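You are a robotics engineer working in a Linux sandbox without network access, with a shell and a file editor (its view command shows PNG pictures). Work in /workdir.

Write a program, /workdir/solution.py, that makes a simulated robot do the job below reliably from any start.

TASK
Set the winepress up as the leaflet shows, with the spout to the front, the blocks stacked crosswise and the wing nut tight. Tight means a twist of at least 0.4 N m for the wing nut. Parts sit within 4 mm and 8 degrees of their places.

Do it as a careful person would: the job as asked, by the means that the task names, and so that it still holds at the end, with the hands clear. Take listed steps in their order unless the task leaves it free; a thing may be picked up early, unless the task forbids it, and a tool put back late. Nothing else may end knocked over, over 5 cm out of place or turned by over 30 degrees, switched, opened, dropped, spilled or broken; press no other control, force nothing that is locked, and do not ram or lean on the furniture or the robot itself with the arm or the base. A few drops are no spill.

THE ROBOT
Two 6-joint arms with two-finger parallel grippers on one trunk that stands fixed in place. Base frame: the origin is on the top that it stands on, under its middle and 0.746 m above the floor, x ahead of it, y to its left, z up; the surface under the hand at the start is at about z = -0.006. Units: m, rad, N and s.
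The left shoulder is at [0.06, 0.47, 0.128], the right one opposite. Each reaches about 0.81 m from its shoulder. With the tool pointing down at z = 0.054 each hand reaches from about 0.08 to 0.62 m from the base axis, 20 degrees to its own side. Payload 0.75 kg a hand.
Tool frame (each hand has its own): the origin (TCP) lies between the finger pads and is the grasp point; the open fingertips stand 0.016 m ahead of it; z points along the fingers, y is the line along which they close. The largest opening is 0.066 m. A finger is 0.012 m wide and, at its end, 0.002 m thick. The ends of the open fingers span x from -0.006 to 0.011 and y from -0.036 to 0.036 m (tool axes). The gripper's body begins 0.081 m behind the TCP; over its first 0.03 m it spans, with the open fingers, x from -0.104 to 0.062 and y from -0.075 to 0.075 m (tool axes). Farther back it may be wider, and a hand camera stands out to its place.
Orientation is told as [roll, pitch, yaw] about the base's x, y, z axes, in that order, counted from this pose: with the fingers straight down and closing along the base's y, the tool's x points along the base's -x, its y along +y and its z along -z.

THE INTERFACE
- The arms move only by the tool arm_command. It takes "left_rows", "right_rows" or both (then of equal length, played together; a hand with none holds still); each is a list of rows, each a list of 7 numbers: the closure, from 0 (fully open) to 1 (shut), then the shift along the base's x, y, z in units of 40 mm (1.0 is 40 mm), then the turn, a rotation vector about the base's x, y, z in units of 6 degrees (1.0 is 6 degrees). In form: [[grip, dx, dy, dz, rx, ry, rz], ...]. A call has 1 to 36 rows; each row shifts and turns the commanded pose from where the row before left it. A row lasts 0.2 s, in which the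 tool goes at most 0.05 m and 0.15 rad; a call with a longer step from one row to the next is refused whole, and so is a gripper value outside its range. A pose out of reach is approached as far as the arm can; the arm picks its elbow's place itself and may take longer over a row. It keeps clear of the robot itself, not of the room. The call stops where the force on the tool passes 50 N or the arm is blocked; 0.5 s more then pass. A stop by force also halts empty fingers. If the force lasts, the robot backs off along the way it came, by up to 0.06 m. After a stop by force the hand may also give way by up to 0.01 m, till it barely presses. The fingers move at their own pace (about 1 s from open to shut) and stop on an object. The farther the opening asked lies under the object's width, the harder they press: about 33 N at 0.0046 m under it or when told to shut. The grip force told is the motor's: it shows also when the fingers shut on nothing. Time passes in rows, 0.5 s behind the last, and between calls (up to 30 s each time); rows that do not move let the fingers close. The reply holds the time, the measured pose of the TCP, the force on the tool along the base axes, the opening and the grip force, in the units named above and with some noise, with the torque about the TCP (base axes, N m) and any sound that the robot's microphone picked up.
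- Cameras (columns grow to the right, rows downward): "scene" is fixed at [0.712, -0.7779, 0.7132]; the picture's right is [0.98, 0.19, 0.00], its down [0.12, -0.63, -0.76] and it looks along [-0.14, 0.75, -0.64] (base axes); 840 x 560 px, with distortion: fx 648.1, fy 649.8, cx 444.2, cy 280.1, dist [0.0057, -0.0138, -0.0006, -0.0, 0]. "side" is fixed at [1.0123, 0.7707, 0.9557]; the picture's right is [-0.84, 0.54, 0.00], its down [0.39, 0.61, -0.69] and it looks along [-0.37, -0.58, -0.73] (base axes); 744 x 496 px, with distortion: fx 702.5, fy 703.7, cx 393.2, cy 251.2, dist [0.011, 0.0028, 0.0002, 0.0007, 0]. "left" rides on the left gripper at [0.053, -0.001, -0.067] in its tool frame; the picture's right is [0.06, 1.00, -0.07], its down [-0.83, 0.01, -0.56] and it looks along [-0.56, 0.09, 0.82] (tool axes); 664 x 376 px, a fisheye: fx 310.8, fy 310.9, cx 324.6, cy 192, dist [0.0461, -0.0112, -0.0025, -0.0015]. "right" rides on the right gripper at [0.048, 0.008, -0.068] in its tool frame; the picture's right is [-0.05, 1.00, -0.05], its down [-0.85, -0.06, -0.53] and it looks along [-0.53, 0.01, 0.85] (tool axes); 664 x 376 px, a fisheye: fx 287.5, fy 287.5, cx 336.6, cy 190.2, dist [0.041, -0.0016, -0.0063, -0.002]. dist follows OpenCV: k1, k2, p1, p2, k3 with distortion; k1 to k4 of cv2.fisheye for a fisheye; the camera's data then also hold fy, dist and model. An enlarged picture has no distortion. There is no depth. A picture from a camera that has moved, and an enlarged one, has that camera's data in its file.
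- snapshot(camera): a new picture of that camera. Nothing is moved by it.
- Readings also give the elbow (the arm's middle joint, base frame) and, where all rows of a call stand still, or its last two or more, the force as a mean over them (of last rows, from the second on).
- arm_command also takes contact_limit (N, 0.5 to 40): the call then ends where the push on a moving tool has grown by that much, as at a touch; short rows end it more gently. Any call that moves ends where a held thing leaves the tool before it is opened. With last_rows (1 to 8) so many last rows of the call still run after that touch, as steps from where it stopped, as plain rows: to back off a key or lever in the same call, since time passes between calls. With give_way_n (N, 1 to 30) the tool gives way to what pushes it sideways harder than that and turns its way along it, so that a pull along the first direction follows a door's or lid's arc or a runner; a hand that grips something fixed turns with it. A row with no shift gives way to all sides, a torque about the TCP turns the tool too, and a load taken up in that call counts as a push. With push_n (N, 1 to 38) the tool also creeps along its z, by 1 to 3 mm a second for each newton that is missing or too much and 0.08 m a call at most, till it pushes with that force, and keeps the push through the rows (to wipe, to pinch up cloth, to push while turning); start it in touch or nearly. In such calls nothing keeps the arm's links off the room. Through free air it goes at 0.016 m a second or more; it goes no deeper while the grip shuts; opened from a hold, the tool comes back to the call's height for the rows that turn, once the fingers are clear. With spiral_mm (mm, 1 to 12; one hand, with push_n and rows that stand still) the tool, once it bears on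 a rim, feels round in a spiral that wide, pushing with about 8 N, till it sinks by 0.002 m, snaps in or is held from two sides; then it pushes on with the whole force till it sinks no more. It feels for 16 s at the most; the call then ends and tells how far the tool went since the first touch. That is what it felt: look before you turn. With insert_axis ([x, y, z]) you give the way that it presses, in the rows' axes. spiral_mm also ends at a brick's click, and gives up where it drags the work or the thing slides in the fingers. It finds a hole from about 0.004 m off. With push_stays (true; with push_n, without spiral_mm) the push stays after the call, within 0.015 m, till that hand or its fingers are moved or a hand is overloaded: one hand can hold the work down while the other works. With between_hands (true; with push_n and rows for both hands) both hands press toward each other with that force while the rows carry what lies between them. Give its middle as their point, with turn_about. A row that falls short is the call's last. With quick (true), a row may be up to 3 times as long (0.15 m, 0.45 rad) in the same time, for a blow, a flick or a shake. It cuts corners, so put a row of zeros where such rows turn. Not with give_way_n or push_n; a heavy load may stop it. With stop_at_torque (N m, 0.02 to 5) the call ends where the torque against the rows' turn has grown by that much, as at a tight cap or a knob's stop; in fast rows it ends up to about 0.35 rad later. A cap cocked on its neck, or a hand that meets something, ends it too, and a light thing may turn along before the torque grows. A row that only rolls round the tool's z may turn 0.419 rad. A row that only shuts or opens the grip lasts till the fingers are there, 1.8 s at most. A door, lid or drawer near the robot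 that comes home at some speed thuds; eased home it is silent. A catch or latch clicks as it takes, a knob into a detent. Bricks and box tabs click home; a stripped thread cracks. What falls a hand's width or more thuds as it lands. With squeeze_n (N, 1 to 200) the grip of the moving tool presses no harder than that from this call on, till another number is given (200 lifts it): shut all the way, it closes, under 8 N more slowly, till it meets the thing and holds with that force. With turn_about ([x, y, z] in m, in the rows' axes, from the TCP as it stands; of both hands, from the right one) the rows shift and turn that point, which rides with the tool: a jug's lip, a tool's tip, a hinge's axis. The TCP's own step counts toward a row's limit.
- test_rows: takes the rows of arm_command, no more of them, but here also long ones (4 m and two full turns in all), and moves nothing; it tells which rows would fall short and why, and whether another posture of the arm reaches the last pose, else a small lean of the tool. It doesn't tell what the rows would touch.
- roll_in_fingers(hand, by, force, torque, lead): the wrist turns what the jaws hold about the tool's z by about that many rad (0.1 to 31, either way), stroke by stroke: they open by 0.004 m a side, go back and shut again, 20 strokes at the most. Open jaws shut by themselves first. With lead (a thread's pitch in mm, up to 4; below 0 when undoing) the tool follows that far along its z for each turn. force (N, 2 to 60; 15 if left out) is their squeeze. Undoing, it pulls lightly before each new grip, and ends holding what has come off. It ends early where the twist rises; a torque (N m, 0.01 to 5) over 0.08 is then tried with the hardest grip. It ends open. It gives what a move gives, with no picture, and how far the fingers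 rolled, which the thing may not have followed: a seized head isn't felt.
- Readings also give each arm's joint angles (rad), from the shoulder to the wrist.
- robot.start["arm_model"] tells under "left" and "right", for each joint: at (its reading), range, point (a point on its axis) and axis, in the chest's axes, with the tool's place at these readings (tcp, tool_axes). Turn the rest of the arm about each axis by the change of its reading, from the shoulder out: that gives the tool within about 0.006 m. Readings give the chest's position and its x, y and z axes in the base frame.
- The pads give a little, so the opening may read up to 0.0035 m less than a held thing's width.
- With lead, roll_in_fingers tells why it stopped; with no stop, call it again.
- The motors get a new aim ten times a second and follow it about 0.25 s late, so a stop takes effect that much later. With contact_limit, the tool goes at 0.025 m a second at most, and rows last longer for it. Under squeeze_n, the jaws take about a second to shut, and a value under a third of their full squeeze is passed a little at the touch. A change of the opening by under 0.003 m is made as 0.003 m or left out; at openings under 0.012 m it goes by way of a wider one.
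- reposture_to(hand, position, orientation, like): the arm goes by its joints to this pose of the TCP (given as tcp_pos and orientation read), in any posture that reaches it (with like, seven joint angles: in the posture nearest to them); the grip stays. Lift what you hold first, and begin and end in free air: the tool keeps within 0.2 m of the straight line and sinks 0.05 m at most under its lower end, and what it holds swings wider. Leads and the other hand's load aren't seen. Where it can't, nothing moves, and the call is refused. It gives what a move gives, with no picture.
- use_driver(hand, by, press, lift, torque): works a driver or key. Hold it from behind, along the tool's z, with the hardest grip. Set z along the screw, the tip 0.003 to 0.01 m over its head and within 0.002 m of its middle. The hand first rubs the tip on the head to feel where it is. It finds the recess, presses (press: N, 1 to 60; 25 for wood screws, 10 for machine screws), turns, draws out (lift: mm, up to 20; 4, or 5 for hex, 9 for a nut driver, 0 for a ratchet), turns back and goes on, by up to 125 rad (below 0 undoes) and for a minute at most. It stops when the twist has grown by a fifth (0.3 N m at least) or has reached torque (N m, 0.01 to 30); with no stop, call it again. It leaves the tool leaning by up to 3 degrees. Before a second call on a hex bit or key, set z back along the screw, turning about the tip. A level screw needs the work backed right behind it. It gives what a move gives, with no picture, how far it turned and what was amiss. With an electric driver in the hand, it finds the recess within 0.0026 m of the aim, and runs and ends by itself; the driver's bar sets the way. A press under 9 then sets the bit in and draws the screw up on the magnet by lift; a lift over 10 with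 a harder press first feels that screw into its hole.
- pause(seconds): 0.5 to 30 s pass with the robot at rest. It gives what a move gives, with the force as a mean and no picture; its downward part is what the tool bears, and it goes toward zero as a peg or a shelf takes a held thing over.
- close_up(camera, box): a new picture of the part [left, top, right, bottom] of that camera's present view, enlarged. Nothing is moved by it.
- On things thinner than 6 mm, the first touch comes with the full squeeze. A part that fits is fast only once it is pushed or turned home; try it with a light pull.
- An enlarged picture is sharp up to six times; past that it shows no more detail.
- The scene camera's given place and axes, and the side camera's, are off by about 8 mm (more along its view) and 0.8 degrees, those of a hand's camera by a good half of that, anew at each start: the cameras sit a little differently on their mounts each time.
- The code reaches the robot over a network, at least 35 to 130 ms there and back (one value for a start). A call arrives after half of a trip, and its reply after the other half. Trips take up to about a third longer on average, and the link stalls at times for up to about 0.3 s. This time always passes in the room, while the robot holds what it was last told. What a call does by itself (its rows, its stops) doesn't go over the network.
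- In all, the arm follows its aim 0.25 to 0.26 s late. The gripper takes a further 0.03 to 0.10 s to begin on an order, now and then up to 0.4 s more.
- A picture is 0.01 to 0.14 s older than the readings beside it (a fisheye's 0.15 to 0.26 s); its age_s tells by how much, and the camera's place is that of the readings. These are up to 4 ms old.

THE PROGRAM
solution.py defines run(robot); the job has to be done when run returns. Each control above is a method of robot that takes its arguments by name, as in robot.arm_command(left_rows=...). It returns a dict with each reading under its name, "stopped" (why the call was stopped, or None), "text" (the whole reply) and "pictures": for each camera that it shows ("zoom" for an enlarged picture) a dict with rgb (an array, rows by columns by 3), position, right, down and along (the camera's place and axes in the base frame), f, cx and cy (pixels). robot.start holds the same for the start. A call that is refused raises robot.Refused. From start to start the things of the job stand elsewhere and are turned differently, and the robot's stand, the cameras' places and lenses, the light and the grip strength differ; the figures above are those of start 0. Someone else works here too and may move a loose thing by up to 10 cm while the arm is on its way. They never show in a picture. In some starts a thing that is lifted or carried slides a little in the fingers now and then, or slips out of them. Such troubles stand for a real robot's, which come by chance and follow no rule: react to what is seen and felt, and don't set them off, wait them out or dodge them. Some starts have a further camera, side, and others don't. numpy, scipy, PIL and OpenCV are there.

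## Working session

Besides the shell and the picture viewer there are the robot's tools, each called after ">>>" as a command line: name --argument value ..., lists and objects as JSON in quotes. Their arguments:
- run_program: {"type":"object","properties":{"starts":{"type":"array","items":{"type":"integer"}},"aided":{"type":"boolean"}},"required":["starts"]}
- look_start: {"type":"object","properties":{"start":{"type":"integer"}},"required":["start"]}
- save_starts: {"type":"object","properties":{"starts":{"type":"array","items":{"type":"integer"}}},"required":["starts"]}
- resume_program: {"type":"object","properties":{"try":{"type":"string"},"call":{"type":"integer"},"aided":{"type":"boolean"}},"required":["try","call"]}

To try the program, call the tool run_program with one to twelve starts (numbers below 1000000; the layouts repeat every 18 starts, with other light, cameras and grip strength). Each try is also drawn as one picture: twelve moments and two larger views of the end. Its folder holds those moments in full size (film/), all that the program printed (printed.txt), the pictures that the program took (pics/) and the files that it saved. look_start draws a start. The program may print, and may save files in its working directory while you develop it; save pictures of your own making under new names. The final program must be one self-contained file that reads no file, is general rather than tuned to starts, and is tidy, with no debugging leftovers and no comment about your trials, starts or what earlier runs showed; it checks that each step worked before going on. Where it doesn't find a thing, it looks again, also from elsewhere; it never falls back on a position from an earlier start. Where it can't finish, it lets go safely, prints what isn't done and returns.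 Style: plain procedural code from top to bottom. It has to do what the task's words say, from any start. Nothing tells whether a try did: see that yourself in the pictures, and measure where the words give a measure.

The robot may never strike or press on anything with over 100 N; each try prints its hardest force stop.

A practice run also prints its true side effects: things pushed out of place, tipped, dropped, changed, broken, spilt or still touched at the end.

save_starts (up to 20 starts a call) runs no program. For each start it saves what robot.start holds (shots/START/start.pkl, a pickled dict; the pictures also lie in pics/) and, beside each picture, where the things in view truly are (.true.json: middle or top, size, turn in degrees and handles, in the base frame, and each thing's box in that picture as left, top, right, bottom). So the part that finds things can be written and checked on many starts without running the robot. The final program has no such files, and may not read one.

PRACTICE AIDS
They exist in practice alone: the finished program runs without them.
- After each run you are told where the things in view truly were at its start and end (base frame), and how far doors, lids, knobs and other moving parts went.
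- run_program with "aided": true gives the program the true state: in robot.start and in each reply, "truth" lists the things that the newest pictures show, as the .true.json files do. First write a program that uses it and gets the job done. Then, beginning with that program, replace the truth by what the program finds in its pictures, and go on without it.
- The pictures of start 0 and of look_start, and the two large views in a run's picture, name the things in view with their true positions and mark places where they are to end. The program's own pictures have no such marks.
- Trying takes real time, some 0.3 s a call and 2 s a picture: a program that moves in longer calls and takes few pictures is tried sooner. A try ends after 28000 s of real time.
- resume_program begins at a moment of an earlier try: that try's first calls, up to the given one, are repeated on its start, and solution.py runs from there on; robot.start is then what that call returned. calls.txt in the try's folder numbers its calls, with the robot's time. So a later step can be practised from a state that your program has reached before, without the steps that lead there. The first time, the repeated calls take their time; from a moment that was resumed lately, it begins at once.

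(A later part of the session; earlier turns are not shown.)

```bash
cd /workdir && cat src/a_geometry.py src/b_shapes.py
```

```text
"""Sets the winepress up: pan, basket, half moons, crossed blocks, plate and a tight wing nut.

One Kalman filter holds the places of the things and cameras and the errors of the arms. It is fed by
fitting edge models of the things to the pictures. Poses are 4 x 4 matrices; units are m and rad.
"""
import cv2
import numpy as np
from scipy.spatial import cKDTree
from scipy.spatial.transform import Rotation

X, Y, Z = np.eye(3)
DEG = np.pi / 180
HANDS = ("left", "right")


# ---------------------------------------------------------------- poses

def turn(vector):
    return Rotation.from_rotvec(vector).as_matrix()


def frame(place=(0, 0, 0), axes=np.eye(3)):
    place, axes = np.asarray(place, float), np.asarray(axes)
    pose = np.zeros(np.broadcast_shapes(place.shape[:-1], axes.shape[:-2]) + (4, 4))
    pose[..., :3, :3], pose[..., :3, 3], pose[..., 3, 3] = axes, place, 1
    return pose


def about(axis, angle):
    """The turn about a unit axis as a pose, for one angle or for many."""
    (x, y, z), angle = axis, np.asarray(angle)[..., None, None]
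    cross = np.array([[0, -z, y, 0], [z, 0, -x, 0], [-y, x, 0, 0], [0, 0, 0, 0]])
    return np.eye(4) + np.sin(angle) * cross + (1 - np.cos(angle)) * (cross @ cross)


def inverse(pose):
    return np.linalg.inv(pose)


def apply(pose, points):
    return points @ np.swapaxes(pose[..., :3, :3], -1, -2) + (pose[:3, 3] if pose.ndim == 2 else pose[..., None, :3, 3])


def nudged(pose, step):
    """The pose shifted, and turned about its own origin, by six numbers in its parent's axes."""
    return frame(pose[..., :3, 3] + step[..., :3], turn(step[..., 3:]) @ pose[..., :3, :3])


def difference(pose, origin):
    return np.r_[pose[:3, 3] - origin[:3, 3], Rotation.from_matrix(pose[:3, :3] @ origin[:3, :3].T).as_rotvec()]


def raised(pose, height):
    return frame(Z * height) @ pose


def norm(vector):
    return np.linalg.norm(vector, axis=-1)


def unit(vector):
    return vector / np.maximum(norm(vector), 1e-12)[..., None]


def heading(pose):
    return np.arctan2(pose[1, 0], pose[0, 0])


def wrapped(angle, period=2 * np.pi):
    return (angle + period / 2) % period - period / 2


# ---------------------------------------------------------------- shapes, given in mm

def edge(start, end, face_a, face_b, spacing=2.0):
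    """Samples of a straight edge: point, direction and the normals of the two faces that meet in it."""
    count = max(1, round(norm(end - start) / spacing))
    points = start + (np.arange(count)[:, None] + 0.5) / count * (end - start)
    return np.stack(np.broadcast_arrays(points, unit(end - start), face_a, face_b), 1)


def loft(low, high):
    """Edge samples and triangles of the solid between two polygons in space."""
    low, high = np.array(low, float), np.array(high, float)
    if np.cross(low, np.roll(low, -1, 0)).sum(0) @ (high - low).sum(0) < 0:
        low, high = high, low
    low_next, high_next = np.roll(low, -1, 0), np.roll(high, -1, 0)
    sides = unit(np.cross(high_next - low, high - low_next))
    bottom, top = unit(np.cross(low_next, low).sum(0)), unit(np.cross(high, high_next).sum(0))
    edges, faces = [], []
    for i, (a, b, c, d) in enumerate(zip(low, low_next, high_next, high)):
        edges += [edge(a, b, sides[i], bottom), edge(d, c, sides[i], top), edge(a, d, sides[i - 1], sides[i])]
        faces += [[a, b, c], [a, c, d], [high.mean(0), d, c], [low.mean(0), b, a]]
    return np.concatenate(edges), np.array(faces)


def prism(outline, low, high):
    return loft([(*p, low) for p in outline], [(*p, high) for p in outline])


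def box(x0, x1, y0, y1, z0, z1):
    return prism([(x0, y0), (x1, y0), (x1, y1), (x0, y1)], z0, z1)


def fin(outline, width, degrees):
    """An upright slab with a (radius, height) outline that points the given way."""
    return loft(*[apply(about(Z, degrees * DEG), np.array([(r, y, z) for r, z in outline])) for y in (-width / 2, width / 2)])


def swept(point, angles):
    return np.c_[point[0] * np.cos(angles), point[0] * np.sin(angles), np.full(len(angles), point[1])]


def lathe(outline, gap=0.0):
    """A (radius, height) outline swept about z, but for a gap around -y."""
    outline = np.array(outline, float)
    following = np.roll(outline, -1, 0)
    along = unit(following - outline)
    outward = along[:, ::-1] * [1, -1]
    facets = np.linspace(gap, 2 * np.pi - gap, 49) - np.pi / 2
    middles = (facets[1:] + facets[:-1]) / 2
    edges, faces = [], []
    for i, (a, b) in enumerate(zip(outline, following)):
        ring_a, ring_b = swept(a, facets[::2]), swept(b, facets[::2])
        if a[0] > 0:
            angles = np.linspace(facets[0], facets[-1], max(16, round(np.pi * a[0])), endpoint=False)
            edges.append(np.stack([swept(a, angles), swept((1, 0), angles + np.pi / 2),
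                                   swept(outward[i - 1], angles), swept(outward[i], angles)], 1))
            faces.append(np.stack([ring_a[:-1], ring_a[1:], ring_b[1:]], 1))
        if b[0] > 0:
            faces.append(np.stack([ring_a[:-1], ring_b[1:], ring_b[:-1]], 1))
        if a[0] > 0 and abs(outward[i, 0]) > 0.3:
            for point in np.linspace(a, b, 2 * max(1, round(norm(b - a) / 2)) + 1)[1::2]:
                edges.append(np.stack([swept(point, middles), swept(along[i], middles),
                                       swept(outward[i], facets[:-1]), swept(outward[i], facets[1:])], 1))
    return np.concatenate(edges), np.concatenate(faces)


def shape(*pieces, size=(0, 0, 0), grain=0.002):
    """Edges to fit, faces that hide and skin points to keep clear of. size tells which factors scale its axes."""
    edges = np.concatenate([piece[0] for piece in pieces])
    faces = np.concatenate([piece[1] for piece in pieces]) / 1000
    areas = norm(np.cross(faces[:, 1] - faces[:, 0], faces[:, 2] - faces[:, 0])) / 2
    random = np.random.default_rng(0)
    chosen = random.choice(faces, int(areas.sum() / grain ** 2), p=areas / areas.sum())
    skin = np.einsum("ni,nij->nj", random.dirichlet((1, 1, 1), len(chosen)), chosen)
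    return {"points": edges[:, 0] / 1000, "along": edges[:, 1], "face_a": edges[:, 2], "face_b": edges[:, 3],
            "sharp": (edges[:, 2] * edges[:, 3]).sum(1) < 0.8, "faces": faces, "skin": skin, "size": list(size)}


def half_moon():
    rim, notch = np.arccos(1.2 / 47.9), np.arccos(1.2 / 7.9)
    outline = np.r_[swept((47.9, 0), np.linspace(-rim, rim, 25)), swept((7.9, 0), np.linspace(notch, -notch, 7))]
    return shape(prism(outline[:, :2], 0.5, 9.9), box(18.3, 31.9, -32.5, 32.5, 9.9, 29.7))


def finger(side):
    """A shut finger in the tool's axes. Only the edges of its tapered end are fitted."""
    sections = []
    for x0, x1, outer, z in ((-1.5, 8.3, 1.67, 16.15), (-17.7, 17, 21.4, -28), (-21, 21, 25, -36),
                             (-24, 31, 26.5, -41), (-26, 34, 26.5, -50), (-20, 26, 26.5, -58), (-18, 24, 26.5, -72)):
        inner = 0.102 * (16.15 - z)
        sections.append([(x0, side * inner, z), (x1, side * inner, z), (x1, side * outer, z), (x0, side * outer, z)])
    pieces = [loft(low, high) for low, high in zip(sections, sections[1:])]
    return shape(*[(edges[edges[:, 0, 2] > -26], faces) for edges, faces in pieces], size=(3, 3, 3))


LEG = [(50, 15.6), (83.5, 1.3), (96.4, 1.3), (96.4, 3.3), (89.2, 15.8), (56, 31.3)]
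WING = [(14, 4.7), (42.3, 12.8), (44.4, 16.8), (44.4, 30.1), (40.5, 33.5), (29.9, 33.5), (14, 20.6)]
SHAPES = {
    "stand": shape(lathe([(0, 25), (59.3, 25), (59.3, 33.3), (5.8, 33.3), (5.8, 210), (3.5, 214.2), (0, 214.2)]),
                   fin(LEG, 17, 90), fin(LEG, 17, 210), fin(LEG, 17, 330)),
    "pan": shape(lathe([(72.4, 4), (72.4, 1.8), (75.1, 1.8), (77.8, 23.9), (75.2, 23.9)], gap=0.122),
                 lathe([(6.8, 1.8), (73.4, 1.8), (73.4, 4), (11.9, 4), (11.9, 24), (9.7, 28.2), (6.8, 28.2)]),
                 box(-11.6, -9.1, -103.5, -76, 1.8, 16), box(9.1, 11.6, -103.5, -76, 1.8, 16), box(-9.1, 9.1, -103.5, -74, 1.8, 4)),
    "basket": shape(lathe([(13.2, 0), (51.6, 0), (53.2, 74.9), (49.7, 74.9), (49.7, 57), (13.2, 57)]),
                    box(52, 74.7, -6.1, 6.1, 54.8, 73.2), box(-74.7, -52, -6.1, 6.1, 54.8, 73.2)),
    "moon": half_moon(),
    "block": shape(box(-43.6, 43.6, -9.7, 9.7, 0.4, 19.5)),
    "plate": shape(lathe([(6.7, 0), (39.8, 0), (39.8, 4.5), (37.9, 6.9), (14, 6.9), (14, 22.8), (6.7, 22.8)])),
    "nut": shape(lathe([(5.9, 0.5), (14.7, 0.5), (14.7, 22.2), (5.9, 22.2)]), fin(WING, 9.3, 0), fin(WING, 9.3, 180)),
    "board": shape(box(-405, 405, -154, 154, -11.5, 0), size=(1, 2, 3), grain=0.01),
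    "leaflet": shape(fin([(-96.5, 3.5), (-95.3, 2.8), (54.3, 263.3), (53.1, 264)], 420.5, 90), size=(3, 3, 3), grain=0.005),
    "finger-": finger(-1),
    "finger+": finger(1),
}
MOONS = ("moon 1", "moon 2")
BLOCKS = ("block 1", "block 2", "block 3", "block 4")
PARTS = ("pan", "basket", *MOONS, *BLOCKS, "plate", "nut")
THINGS = ("board", "leaflet", "stand", *PARTS)
MASS = {"pan": 0.14, "basket": 0.6, "moon": 0.04, "block": 0.02, "plate": 0.2, "nut": 0.1, "stand": 0.0}
SPINDLE_TOP = 0.2145
BOARD_SIZE = np.array([0.81, 0.308])


def kind(name):
    return name.split()[0]


# ---------------------------------------------------------------- the arms

SHOULDER = {"left": np.array([0.06, 0.47, 0.128]), "right": np.array([0.06, -0.47, 0.128])}
UPPER_ARM, FOREARM, HAND_LENGTH = np.array([0.05955, 0, 0.3]), 0.3, 0.19974
FINGERS_DOWN = about(Y, np.pi)
JOINT_SIGNS = {"left": np.array([-1, 1, 1, -1, 1, -1]), "right": np.ones(6)}


def links(hand, joints):
    """Poses of the upper arm, the forearm and the tool."""
    q = np.moveaxis(joints, -1, 0)
    upper = frame(SHOULDER[hand]) @ about(Z, q[0]) @ about(Y, q[1])
    fore = upper @ frame(UPPER_ARM) @ about(Y, q[2] - np.pi / 2)
    wrist = fore @ frame(X * FOREARM) @ about(X, q[3]) @ about(Y, q[4]) @ about(X, q[5])
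    return upper, fore, wrist @ frame(X * HAND_LENGTH) @ about(Y, np.pi / 2)


def posture(hand, pose):
    """Joint angles for a tool pose, elbow up; not a number where the pose is out of reach."""
    wrist = pose[..., :3, 3] - HAND_LENGTH * pose[..., :3, 2] - SHOULDER[hand]
    reach, upper = norm(wrist), norm(UPPER_ARM)
    reach = np.where((reach > 0.1) & (reach < upper + FOREARM), reach, np.nan)
    rise = np.arcsin(wrist[..., 2] / reach)
    waist = np.arctan2(wrist[..., 1], wrist[..., 0])
    lean = np.arccos((upper ** 2 + reach ** 2 - FOREARM ** 2) / (2 * upper * reach))
    slope = np.arccos((FOREARM ** 2 + reach ** 2 - upper ** 2) / (2 * FOREARM * reach)) - rise
    shoulder = np.arctan2(UPPER_ARM[2], UPPER_ARM[0]) - rise - lean
    rest = about(Y, -slope) @ about(Z, -waist) @ pose @ about(Y, -np.pi / 2)
    return np.stack([waist, shoulder, np.pi / 2 + slope - shoulder, np.arctan2(rest[..., 1, 0], -rest[..., 2, 0]),
                     np.arccos(np.clip(rest[..., 0, 0], -1, 1)), np.arctan2(rest[..., 0, 1], rest[..., 0, 2])], -1)


def jacobian(hand, joints):
    tool = links(hand, joints)[2]
    return np.stack([difference(moved, tool) for moved in links(hand, joints + 1e-6 * np.eye(6))[2]], 1) / 1e-6


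def pointing(azimuth, tilt):
    """The tool's turn with the fingers tilted from straight down toward an azimuth and closing level."""
    return about(Z, azimuth) @ about(Y, -np.asarray(tilt)) @ FINGERS_DOWN


def bearing(hand, place):
    return np.arctan2(place[1] - SHOULDER[hand][1], place[0] - SHOULDER[hand][0])


# ---------------------------------------------------------------- what is believed

ENTRIES = (*THINGS, "scene", "side", "size", *[f"{what} {hand}" for hand in HANDS for what in ("camera", "joints", "base", "sway")])
SWAY = np.array([0.002] * 3 + [0.009] * 3)
SLID = np.array([1, 1, 0, 0, 0, 15])
state = {}


class Trouble(Exception):
    """A step that did not work out."""


def entry(name):
    return slice(6 * ENTRIES.index(name), 6 * ENTRIES.index(name) + 6)


def reading(hand, what):
    return np.array(state["reply"][f"{hand}_{what}"])


def read_pose(hand):
    return frame(reading(hand, "tcp_pos"), Rotation.from_euler("xyz", reading(hand, "orientation")).as_matrix()) @ FINGERS_DOWN


def read_joints(hand):
    """The joint readings, refined by the pose reading, which has more digits. They are kept with the reply."""
    if hand not in state["reply"]:
        coarse, fine = np.delete(reading(hand, "joint angles"), 2) * JOINT_SIGNS[hand], posture(hand, read_pose(hand))
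        state["reply"][hand] = fine if np.abs(fine - coarse).max() < 0.02 else coarse
    return state["reply"][hand]


def camera_pose(picture):
    axes = np.array([picture["right"], picture["down"], picture["along"]]).T
    return frame(picture["position"], Rotation.from_matrix(axes).as_matrix())


def begin(robot):
    count = 6 * len(ENTRIES)
    state.update(robot=robot, reply=robot.start, lenses=robot.start["pictures"], doubt=np.zeros((count, count)),
                 belief={}, holder={}, aim={}, seats={}, matches={}, placed=[], failed=[], closure=dict.fromkeys(HANDS, 0.0), mass=dict(MASS))
    assume("size", np.array([0.97, 1, 1, 1, 1, 1]), [0.03, 0.03, 0.03, 0, 0, 0])
    for camera, picture in state["lenses"].items():
        if camera in HANDS:
            mount = inverse(read_pose(camera)) @ camera_pose(picture)
            assume(f"camera {camera}", mount, [0.003, 0.003, 0.006] + [0.006] * 3, mount[:3, :3])
            assume(f"joints {camera}", np.zeros(6), [0.015, 0.015, 0.02, 0.04, 0.04, 0.04])
            assume(f"base {camera}", np.zeros(6), [0.006] * 3 + [0.003] * 3)
            assume(f"sway {camera}", np.zeros(6), SWAY)
        else:
            assume(camera, camera_pose(picture), [0.006, 0.006, 0.011] + [0.01] * 3, camera_pose(picture)[:3, :3])


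def assume(name, value, spread, axes=np.eye(3)):
    """Starts an entry anew, unrelated to all others."""
    root = np.kron(np.eye(2), axes) * spread
    state["belief"][name] = value
    state["doubt"][entry(name)] = state["doubt"][:, entry(name)] = 0
    state["doubt"][entry(name), entry(name)] = root @ root.T


def saved():
    """What it takes to come back to the present belief."""
    return {"belief": dict(state["belief"]), "doubt": state["doubt"].copy(), "reply": state["reply"]}


def scale():
    return state["belief"]["size"][0]


def factors(name):
    return state["belief"]["size"][SHAPES[kind(name)]["size"]]


def known(names=THINGS):
    return [name for name in names if name in state["belief"]]


def stack():
    """The stand and the parts that have been set on it."""
    return ["stand", *state["seats"]]


def held(hand):
    return next((name for name, holder in state["holder"].items() if holder == hand), None)


def tool(hand, joints=None):
    """Where the tool truly is, now or at the given joint readings."""
    belief = state["belief"]
    joints = read_joints(hand) if joints is None else joints
    return nudged(links(hand, joints + belief[f"joints {hand}"])[2], belief[f"base {hand}"] + belief[f"sway {hand}"])


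def joints_for(hand, pose):
    """The joint readings at which the tool truly has this pose."""
    belief = state["belief"]
    return posture(hand, nudged(pose, -belief[f"base {hand}"] - belief[f"sway {hand}"])) - belief[f"joints {hand}"]


def carrier(name):
    last_word = name.split()[-1]
    return last_word if last_word in HANDS else state["holder"].get(name)


def place(name):
    """The pose of a thing, a finger or a camera in the base frame."""
    hand = carrier(name)
    if name.startswith("finger"):
        return tool(hand) @ frame(Y * reading(hand, "finger_gap") / (2 if "+" in name else -2))
    return tool(hand) @ state["belief"][name] if hand else state["belief"][name]


def twist(pivot, axes=np.eye(3)):
    """Maps a shift and a turn about a pivot to the same motion told about the base's origin."""
    return np.block([[axes, np.cross(np.eye(3), pivot) @ axes], [np.zeros((3, 3)), axes]])


def influence(name):
    """How each of the filter's numbers moves a thing, a finger or a camera."""
    hand, result = carrier(name), np.zeros((6, len(state["doubt"])))
    parent = tool(hand) if hand else np.eye(4)
    if hand:
        result[:, entry(f"base {hand}")] = result[:, entry(f"sway {hand}")] = twist(parent[:3, 3])
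        result[:, entry(f"joints {hand}")] = twist(parent[:3, 3]) @ jacobian(hand, read_joints(hand))
    if name in ENTRIES:
        result[:, entry(name)] = twist(place(name)[:3, 3], parent[:3, :3])
    return result


def corrected(belief, change):
    return {name: nudged(value, change[entry(name)]) if value.ndim == 2 else value + change[entry(name)]
            for name, value in belief.items()}


def loosen(names, spread, pivot=None):
    """Allows that these things have moved together by about so much."""
    motion = twist(place(names[0])[:3, 3] if pivot is None else pivot) * spread
    root = np.zeros((len(state["doubt"]), 6))
    for name in names:
        root[entry(name)] = np.linalg.solve(influence(name)[:, entry(name)], motion)
    state["doubt"] = state["doubt"] + root @ root.T


def hand_over(name, hand):
    """From now on the thing moves with this hand, or with none."""
    pose, before = place(name), influence(name)
    state["holder"][name] = hand
    state["belief"][name] = inverse(tool(hand)) @ pose if hand else pose
    after, change = influence(name), np.eye(len(state["doubt"]))
    change[entry(name)] += np.linalg.solve(after[:, entry(name)], before - after)
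    state["doubt"] = change @ state["doubt"] @ change.T


def rest_on(name, support, height, centred=1.0):
    """Tells the filter that a thing lies level so high above another's origin, and how near to its axis."""
    pose = place(name)
    rows = (inverse(twist(pose[:3, 3])) @ (influence(name) - influence(support)))[:5]
    rows[2, entry("size").start] = -height
    noise = np.diag([centred, centred, 0.0005, 0.004, 0.004]) ** 2
    gain = state["doubt"] @ rows.T @ np.linalg.inv(rows @ state["doubt"] @ rows.T + noise)
    miss = difference(place(support) @ frame(Z * height * scale()), pose)[:5]
    miss[2] += miss[:2] @ place(support)[:2, 2]
    state["belief"] = corrected(state["belief"], gain @ miss)
    state["doubt"] = state["doubt"] - gain @ rows @ state["doubt"]


def note(reply):
    """Takes new readings. The part of an arm's error that goes with its posture fades as it moves."""
    before = {hand: read_joints(hand) for hand in HANDS}
    state["reply"] = reply
    for hand in HANDS:
        kept, sway = np.exp(-norm(read_joints(hand) - before[hand]) / 1.5), entry(f"sway {hand}")
        state["belief"][f"sway {hand}"] = state["belief"][f"sway {hand}"] * kept
        state["doubt"][sway] *= kept
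        state["doubt"][:, sway] *= kept
        state["doubt"][sway, sway] += np.diag(SWAY ** 2) * (1 - kept ** 2)


# ---------------------------------------------------------------- the room that the arms take up

def beads(*strings):
    """Rows of x, y, z and radius for strings of balls, each given in mm as (start, end, radius, count)."""
    return np.concatenate([np.linspace((*a, radius), (*b, radius), count) for a, b, radius, count in strings]) / 1000


UPPER_BEADS = beads(((0, 0, 0), (0, 0, 40), 62, 2), ((0, 0, 90), (0, 0, 240), 32, 7), ((5, 0, 285), (60, 0, 300), 55, 3))
FORE_BEADS = beads(((40, 0, 0), (60, 0, 0), 50, 2), ((100, 0, 0), (300, 0, 0), 33, 9))
HAND_BEADS = beads(((0, 0, -180), (0, 0, -150), 33, 2), ((-10, 0, -125), (-10, 0, -105), 28, 2), ((3, -62, -85), (3, 62, -85), 22, 9),
                   ((-52, 0, -121), (-60, 0, -121), 14, 2), ((-76, -10, -120), (-76, 10, -120), 16, 2),
                   ((-95, -10, -108), (-95, 10, -108), 16, 2))
FINGER_BEADS = beads(((-10, 14, -32), (10, 14, -32), 10, 3), ((-15, 16, -48), (22, 16, -48), 12, 4), ((-7, 16, -64), (14, 16, -64), 12, 2))


def body(hand, joints, opening):
    """Centres and radii of balls that fill an arm, all but its fingertips, for one posture or for many."""
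    upper, fore, _ = links(hand, joints + state["belief"][f"joints {hand}"])
    one_finger = FINGER_BEADS + [0, opening / 2, 0, 0]
    camera = [*apply(state["belief"][f"camera {hand}"], Z * -0.011), 0.0105]
    at_tool = np.vstack([HAND_BEADS, one_finger, one_finger * [1, -1, 1, 1], camera])
    groups = ((upper, UPPER_BEADS), (fore, FORE_BEADS), (tool(hand, joints), at_tool))
    return (np.concatenate([apply(pose, balls[:, :3]) for pose, balls in groups], -2),
            np.concatenate([balls[:, 3] for _, balls in groups]))


def fingers(hand):
    return [f"finger- {hand}", f"finger+ {hand}"]


def other(hand):
    return "left" if hand == "right" else "right"
```

```bash
cd /workdir && cat src/c_vision.py
```

```text
# ---------------------------------------------------------------- pictures

def eye(camera):
    return f"camera {camera}" if camera in HANDS else camera


def project(lens, points):
    """Pixels of points that are given in the camera's axes."""
    k = lens.get("dist", np.zeros(5))
    if lens.get("model") == "fisheye":
        off_axis = np.hypot(points[..., :1], points[..., 1:2]) + 1e-9
        angle = np.arctan2(off_axis, points[..., 2:])
        square = np.minimum(angle * angle, 2)
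        flat = points[..., :2] * (angle * (1 + square * (k[0] + square * (k[1] + square * (k[2] + square * k[3])))) / off_axis)
    else:
        flat = points[..., :2] / np.maximum(points[..., 2:], 1e-3)
        square = np.minimum(flat[..., :1] ** 2 + flat[..., 1:] ** 2, 2)
        flat = flat * (1 + square * (k[0] + square * (k[1] + square * k[4])) + 2 * flat @ [[k[3]], [k[2]]]) + square * [k[3], k[2]]
    return flat * [lens["f"], lens.get("fy", lens["f"])] + [lens["cx"], lens["cy"]]


def in_picture(lens, pixels, margin=3):
    height, width = lens["rgb"].shape[:2]
    inside = (pixels > margin).all(-1) & (pixels < [width - 1 - margin, height - 1 - margin]).all(-1)
    return inside & (norm(pixels - [lens["cx"], lens["cy"]]) < width * 0.47) if lens.get("model") == "fisheye" else inside


def picture(camera, centre=None, radius=None):
    """A new picture: the whole view, or enlarged around a point. None if the point is out of view."""
    if centre is None:
        return prepared(state["robot"].snapshot(camera=camera)["pictures"][camera], camera)
    lens, point = state["lenses"][camera], apply(inverse(place(eye(camera))), centre)
    middle, size = project(lens, point), np.array(lens["rgb"].shape[1::-1])
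    if point[2] < 0.02 or not in_picture(lens, middle):
        return None
    half = np.clip(lens["f"] * radius / norm(point), 40, 160)
    corners = np.r_[np.maximum(middle - half, 0), np.minimum(middle + half, size)]
    return prepared(state["robot"].close_up(camera=camera, box=[int(c) for c in corners])["pictures"]["zoom"], camera)


def prepared(shot, camera):
    """Adds a picture's Lab colours, their slopes, and the edges' directions as vectors of the doubled angle."""
    colours = cv2.cvtColor(shot["rgb"].astype(np.float32) / 255, cv2.COLOR_RGB2Lab)
    smooth = cv2.GaussianBlur(colours * np.float32([1, 1.5, 1.5]), (0, 0), 0.7)
    across, down = cv2.Sobel(smooth, -1, 1, 0) / 8, cv2.Sobel(smooth, -1, 0, 1) / 8
    tensor = np.dstack([(across ** 2 - down ** 2).sum(2), 2 * (across * down).sum(2), (across ** 2 + down ** 2).sum(2)])
    tensor = cv2.GaussianBlur(tensor, (0, 0), 0.8)
    grain = float(np.clip(3 * np.median(tensor[::4, ::4, 2]), 1.5, 6))
    return dict(shot, camera=camera, reply=state["reply"], across=across, down=down, grain=grain,
                directions=tensor[..., :2] / (cv2.dilate(tensor[..., 2], np.ones((3, 3))) + 2 * grain)[..., None])


def sample(image, pixels):
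    return cv2.remap(image, pixels.astype(np.float32), None, cv2.INTER_LINEAR)


def edge_pixels(view, points, along):
    """Pixels of edge samples, and the edges' normals in the picture."""
    pixels = project(view, points)
    return pixels, unit(project(view, points + 1e-4 * along) - pixels)[..., ::-1] * [-1, 1]


def doubled(normals):
    return np.stack([normals[..., 0] ** 2 - normals[..., 1] ** 2, 2 * normals[..., 0] * normals[..., 1]], -1)


def screens(camera):
    """All that can hide something from a camera, in its axes: triangles by thing, and the balls of the arms."""
    back = inverse(place(eye(camera)))
    names = known(THINGS[1:]) + fingers("left") + fingers("right")
    faces = [apply(back @ place(name), SHAPES[kind(name)]["faces"] * factors(name)) for name in names]
    arms = [body(hand, read_joints(hand), reading(hand, "finger_gap")) for hand in HANDS if hand != camera]
    return faces, apply(back, np.concatenate([arm[0] for arm in arms])), np.concatenate([arm[1] for arm in arms])


def behind_faces(points, faces):
    normals = np.cross(faces[:, 1] - faces[:, 0], faces[:, 2] - faces[:, 0])
    depths = (normals * faces[:, 0]).sum(1)
    faces, normals, depths = faces[depths < 0], normals[depths < 0], depths[depths < 0]
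    covered = (points - 0.0012 * unit(points)) @ normals.T < depths
    for corner in range(3):
        covered &= points @ np.cross(faces[:, corner - 1], faces[:, corner]).T < 0
    return covered.any(1)


def hidden(points, screen):
    meshes, centres, radii = screen
    rays = unit(points)
    ahead = np.clip(rays @ centres.T, 0, norm(points)[:, None])
    result = (norm(centres) ** 2 - 2 * ahead * (rays @ centres.T) + ahead ** 2 < radii ** 2).any(1)
    for faces in meshes:
        middle = faces.mean((0, 1))
        near = ~result & (norm(np.cross(rays, middle)) < norm(faces - middle).max())
        if near.any():
            result[near] = behind_faces(points[near], faces)
    return result


def facing(model, points, viewpoint):
    """Weights of a shape's edge samples: whole on its outline, less on its creases, none where they face away."""
    toward = viewpoint - points
    a, b = (toward * model["face_a"]).sum(1) > 0, (toward * model["face_b"]).sum(1) > 0
    return np.where(a != b, 1.0, 0.6 * (a & model["sharp"]))


def visible_edges(view, names):
    """Samples of the edges that should show, a few pixels apart: points, directions, weights and owners."""
    back, screen, found = inverse(place(eye(view["camera"]))), screens(view["camera"]), []
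    for owner, name in enumerate(names):
        model, pose = SHAPES[kind(name)], back @ place(name)
        weights = facing(model, model["points"] * factors(name), inverse(pose)[:3, 3])
        chosen = np.argsort(-weights, kind="stable")[:np.count_nonzero(weights)]
        points = apply(pose, model["points"] * factors(name))
        chosen = chosen[(points[chosen, 2] > 0.015) & in_picture(view, project(view, points[chosen]))]
        cells = (project(view, points[chosen]) // 2.5) @ [1, 4096]
        chosen = np.sort(chosen[np.unique(cells, return_index=True)[1]])
        chosen = chosen[::len(chosen) // 400 + 1]
        chosen = chosen[~hidden(points[chosen], screen)]
        found.append((points[chosen], model["along"][chosen] @ pose[:3, :3].T, weights[chosen], np.full(len(chosen), owner)))
    return [np.concatenate(column) for column in zip(*found)]


# ---------------------------------------------------------------- fitting the belief to a picture

GOOD_MATCH = 0.33


def linearised(view, names, root):
    """The visible edges, with how they move in the camera's axes along each column of a root of the covariance."""
    points, along, weights, owners = visible_edges(view, names)
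    camera, camera_moves = place(eye(view["camera"])), influence(eye(view["camera"]))
    moves = np.zeros((len(points), 3, root.shape[1]))
    for owner in np.unique(owners):
        name, world = names[owner], apply(camera, points[owners == owner])
        pose, motion = place(name), (influence(name) - camera_moves) @ root
        growth = root[entry("size")][SHAPES[kind(name)]["size"]] / factors(name)[:, None]
        shifts = motion[:3] - np.cross(np.eye(3), world[:, None]) @ motion[3:] + (pose[:3, :3] * apply(inverse(pose), world)[:, None]) @ growth
        moves[owners == owner] = camera[:3, :3].T @ shifts
    slack = np.hypot(0.7, 0.0003 * view["f"] / norm(points))
    return {"points": points, "along": along, "weights": weights, "owners": owners, "moves": moves, "slack": slack}


def slopes(view, edges, points):
    """Pixels, normals, and how far each edge sample goes along its normal for each of the fit's numbers."""
    pixels, normals = edge_pixels(view, points, edges["along"])
    by_axis = ((project(view, points[:, None] + 1e-5 * np.eye(3)) - pixels[:, None]) * normals[:, None]).sum(2) / 1e-5
    return pixels, normals, (by_axis[:, None] @ edges["moves"])[:, 0]


def nearest_edges(view, pixels, normals, spread):
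    """For each sample the offset along its normal to the likeliest edge in the picture, and the trust in it."""
    reach = int(min(2 * spread.max(), 14)) + 2
    steps = np.arange(-reach, reach + 1.0)
    line = pixels[:, None] + steps[:, None] * normals[:, None]
    aside = 1.2 * normals[:, None, ::-1] * [1, -1]
    across, down = [(sample(view[key], line - aside) + sample(view[key], line + aside)) / 2 for key in ("across", "down")]
    nx, ny = normals.T[:, :, None, None].astype(np.float32)
    strength, askew = norm(across * nx + down * ny), norm(across * ny - down * nx)[:, 1:-1]
    before, middle, after = strength[:, :-2], strength[:, 1:-1], strength[:, 2:]
    peak = (middle > before) & (middle >= after)
    offsets = steps[1:-1] + peak * 0.5 * (before - after) / np.minimum(before - 2 * middle + after, -1e-6)
    trust = peak * middle ** 2 / (middle ** 2 + 6 * askew ** 2 + view["grain"]) * np.exp(-0.5 * (offsets / spread[:, None]) ** 2)
    best = np.arange(len(pixels)), (trust * np.minimum(middle + 2, 12) ** 0.5).argmax(1)
    return offsets[best], trust[best]


def unclaimed(pixels, normals, offsets):
    """False where the edge that a sample found lies nearer to another, parallel edge of the model."""
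    found = pixels + offsets[:, None] * normals
    near = cKDTree(pixels).query(found, 6)[1]
    parallel = np.abs((normals[near] * normals[:, None]).sum(2)) > 0.9
    nearer = np.abs((normals[near] * (found[:, None] - pixels[near])).sum(2)) < np.abs(offsets)[:, None] - 0.3
    apart = np.abs((normals[near] * (pixels[:, None] - pixels[near])).sum(2)) > 1.2
    return ~(parallel & nearer & apart & (norm(found[:, None] - pixels[near]) < 14)).any(1)


def guesses(view, edges):
    """A few distinct starting points for a fit, from a random search that narrows down on the picture's edges."""
    _, normals, rows = slopes(view, edges, edges["points"])
    _, sizes, axes = np.linalg.svd(rows * np.sqrt(edges["weights"] / edges["weights"].sum())[:, None], full_matrices=False)
    count, starts = min(np.count_nonzero(sizes > 1.2), 7), [np.zeros(rows.shape[1])]
    if count == 0:
        return starts
    sizes, axes, few = sizes[:count], axes[:count], slice(None, None, len(rows) // 160 + 1)
    moves = (edges["moves"][few] @ axes.T).reshape(-1, count).T
    wanted = (doubled(normals[few]) * edges["weights"][few, None]).ravel() / edges["weights"][few].sum()
    random = np.random.default_rng(0)
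    tries = random.normal(size=(int(np.clip(60 * np.prod(np.maximum(sizes / 2, 1)), 300, 5000)), count)) * 1.2 * sizes / (sizes + 2)
    for blur in (4.0, 2.0, 1.0):
        field = cv2.GaussianBlur(view["directions"], (0, 0), blur)
        pixels = project(view, edges["points"][few] + (tries @ moves).reshape(len(tries), -1, 3))
        scores = sample(field, pixels).reshape(len(tries), -1) @ wanted * np.hypot(1, blur) - 0.004 * (tries ** 2).sum(1)
        ranked, best = tries[np.argsort(-scores)], []
        while len(ranked) and len(best) < 12:
            best.append(ranked[0])
            ranked = ranked[norm((ranked - ranked[0]) * sizes) > blur + 1]
        tries = np.r_[best, np.repeat(best, 60, 0) + random.normal(size=(60 * len(best), count)) * np.minimum(0.5 * blur / sizes, 0.8)]
    return starts + [guess @ axes for guess in best[:3]]


def refined(view, edges, centre, guess, spreads):
    """Robust least squares from a guess. Gives the score, the numbers, the trust by sample and the information."""
    totals = np.bincount(edges["owners"], edges["weights"])
    share = edges["weights"] * 8 / np.maximum(totals, 60)[edges["owners"]] / edges["slack"] ** 2
    for spread in spreads:
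        pixels, normals, rows = slopes(view, edges, edges["points"] + edges["moves"] @ (guess - centre))
        offsets, trust = nearest_edges(view, pixels, normals, np.hypot(spread, edges["slack"]))
        trust = trust * unclaimed(pixels, normals, offsets)
        weighted = rows.T * (share * trust)
        information = weighted @ rows + np.eye(len(guess))
        guess = guess + np.linalg.solve(information, weighted @ offsets - guess)
    return trust @ edges["weights"] / edges["weights"].sum() - 0.003 * guess @ guess, guess, trust, information


def agreement(view, name, pose, spread):
    """How much of a thing's visible edges would lie within about so many metres of the picture's, if it had this pose."""
    believed, state["belief"] = state["belief"], {**state["belief"], name: pose}
    points, along, weights, _ = visible_edges(view, [name])
    state["belief"] = believed
    if len(points) == 0:
        return 0.0
    return nearest_edges(view, *edge_pixels(view, points, along), spread * view["f"] / norm(points))[1] @ weights / (weights.sum() + 4)


def covariance_root(view, names):
    """Columns that span the doubt about how these things lie relative to the camera."""
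    rows = [influence(name) - influence(eye(view["camera"])) for name in names]
    rows = np.vstack(rows + [np.eye(len(state["doubt"]))[entry("size")]])
    sizes, axes = np.linalg.eigh(rows @ state["doubt"] @ rows.T)
    return state["doubt"] @ rows.T @ axes[:, sizes > 1e-12] / np.sqrt(sizes[sizes > 1e-12])


def fit(view, names, good=GOOD_MATCH):
    """Fits things to a picture together and learns from those that match. Gives the match of each one that shows."""
    _, _, weights, owners = visible_edges(view, names)
    names = [name for owner, name in enumerate(names) if weights[owners == owner].sum() > 18]
    prior, match = state["belief"], {}
    if not names:
        return match
    root = covariance_root(view, names)
    edges = linearised(view, names, root)
    starts = guesses(view, edges)
    numbers = max((refined(view, edges, starts[0], start, (4, 3, 2, 1, 0.7)) for start in starts), key=lambda result: result[0])[1]
    while names:
        state["belief"] = corrected(prior, root @ numbers)
        edges = linearised(view, names, root)
        state["belief"] = prior
        if len(edges["points"]) < 12:
            return {**match, **dict.fromkeys(names, 0.0)}
        _, numbers, trust, information = refined(view, edges, numbers, numbers, (1.5, 1, 0.7, 0.7))
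        for owner, name in enumerate(names):
            weights = edges["weights"] * (edges["owners"] == owner)
            match[name] = trust @ weights / (weights.sum() + 4)
        if min(match[name] for name in names) >= good:
            state["belief"] = corrected(prior, root @ numbers)
            state["doubt"] = state["doubt"] - root @ (np.eye(len(numbers)) - np.linalg.inv(information)) @ root.T
            break
        names = [name for name in names if match[name] >= good]
    return match
```

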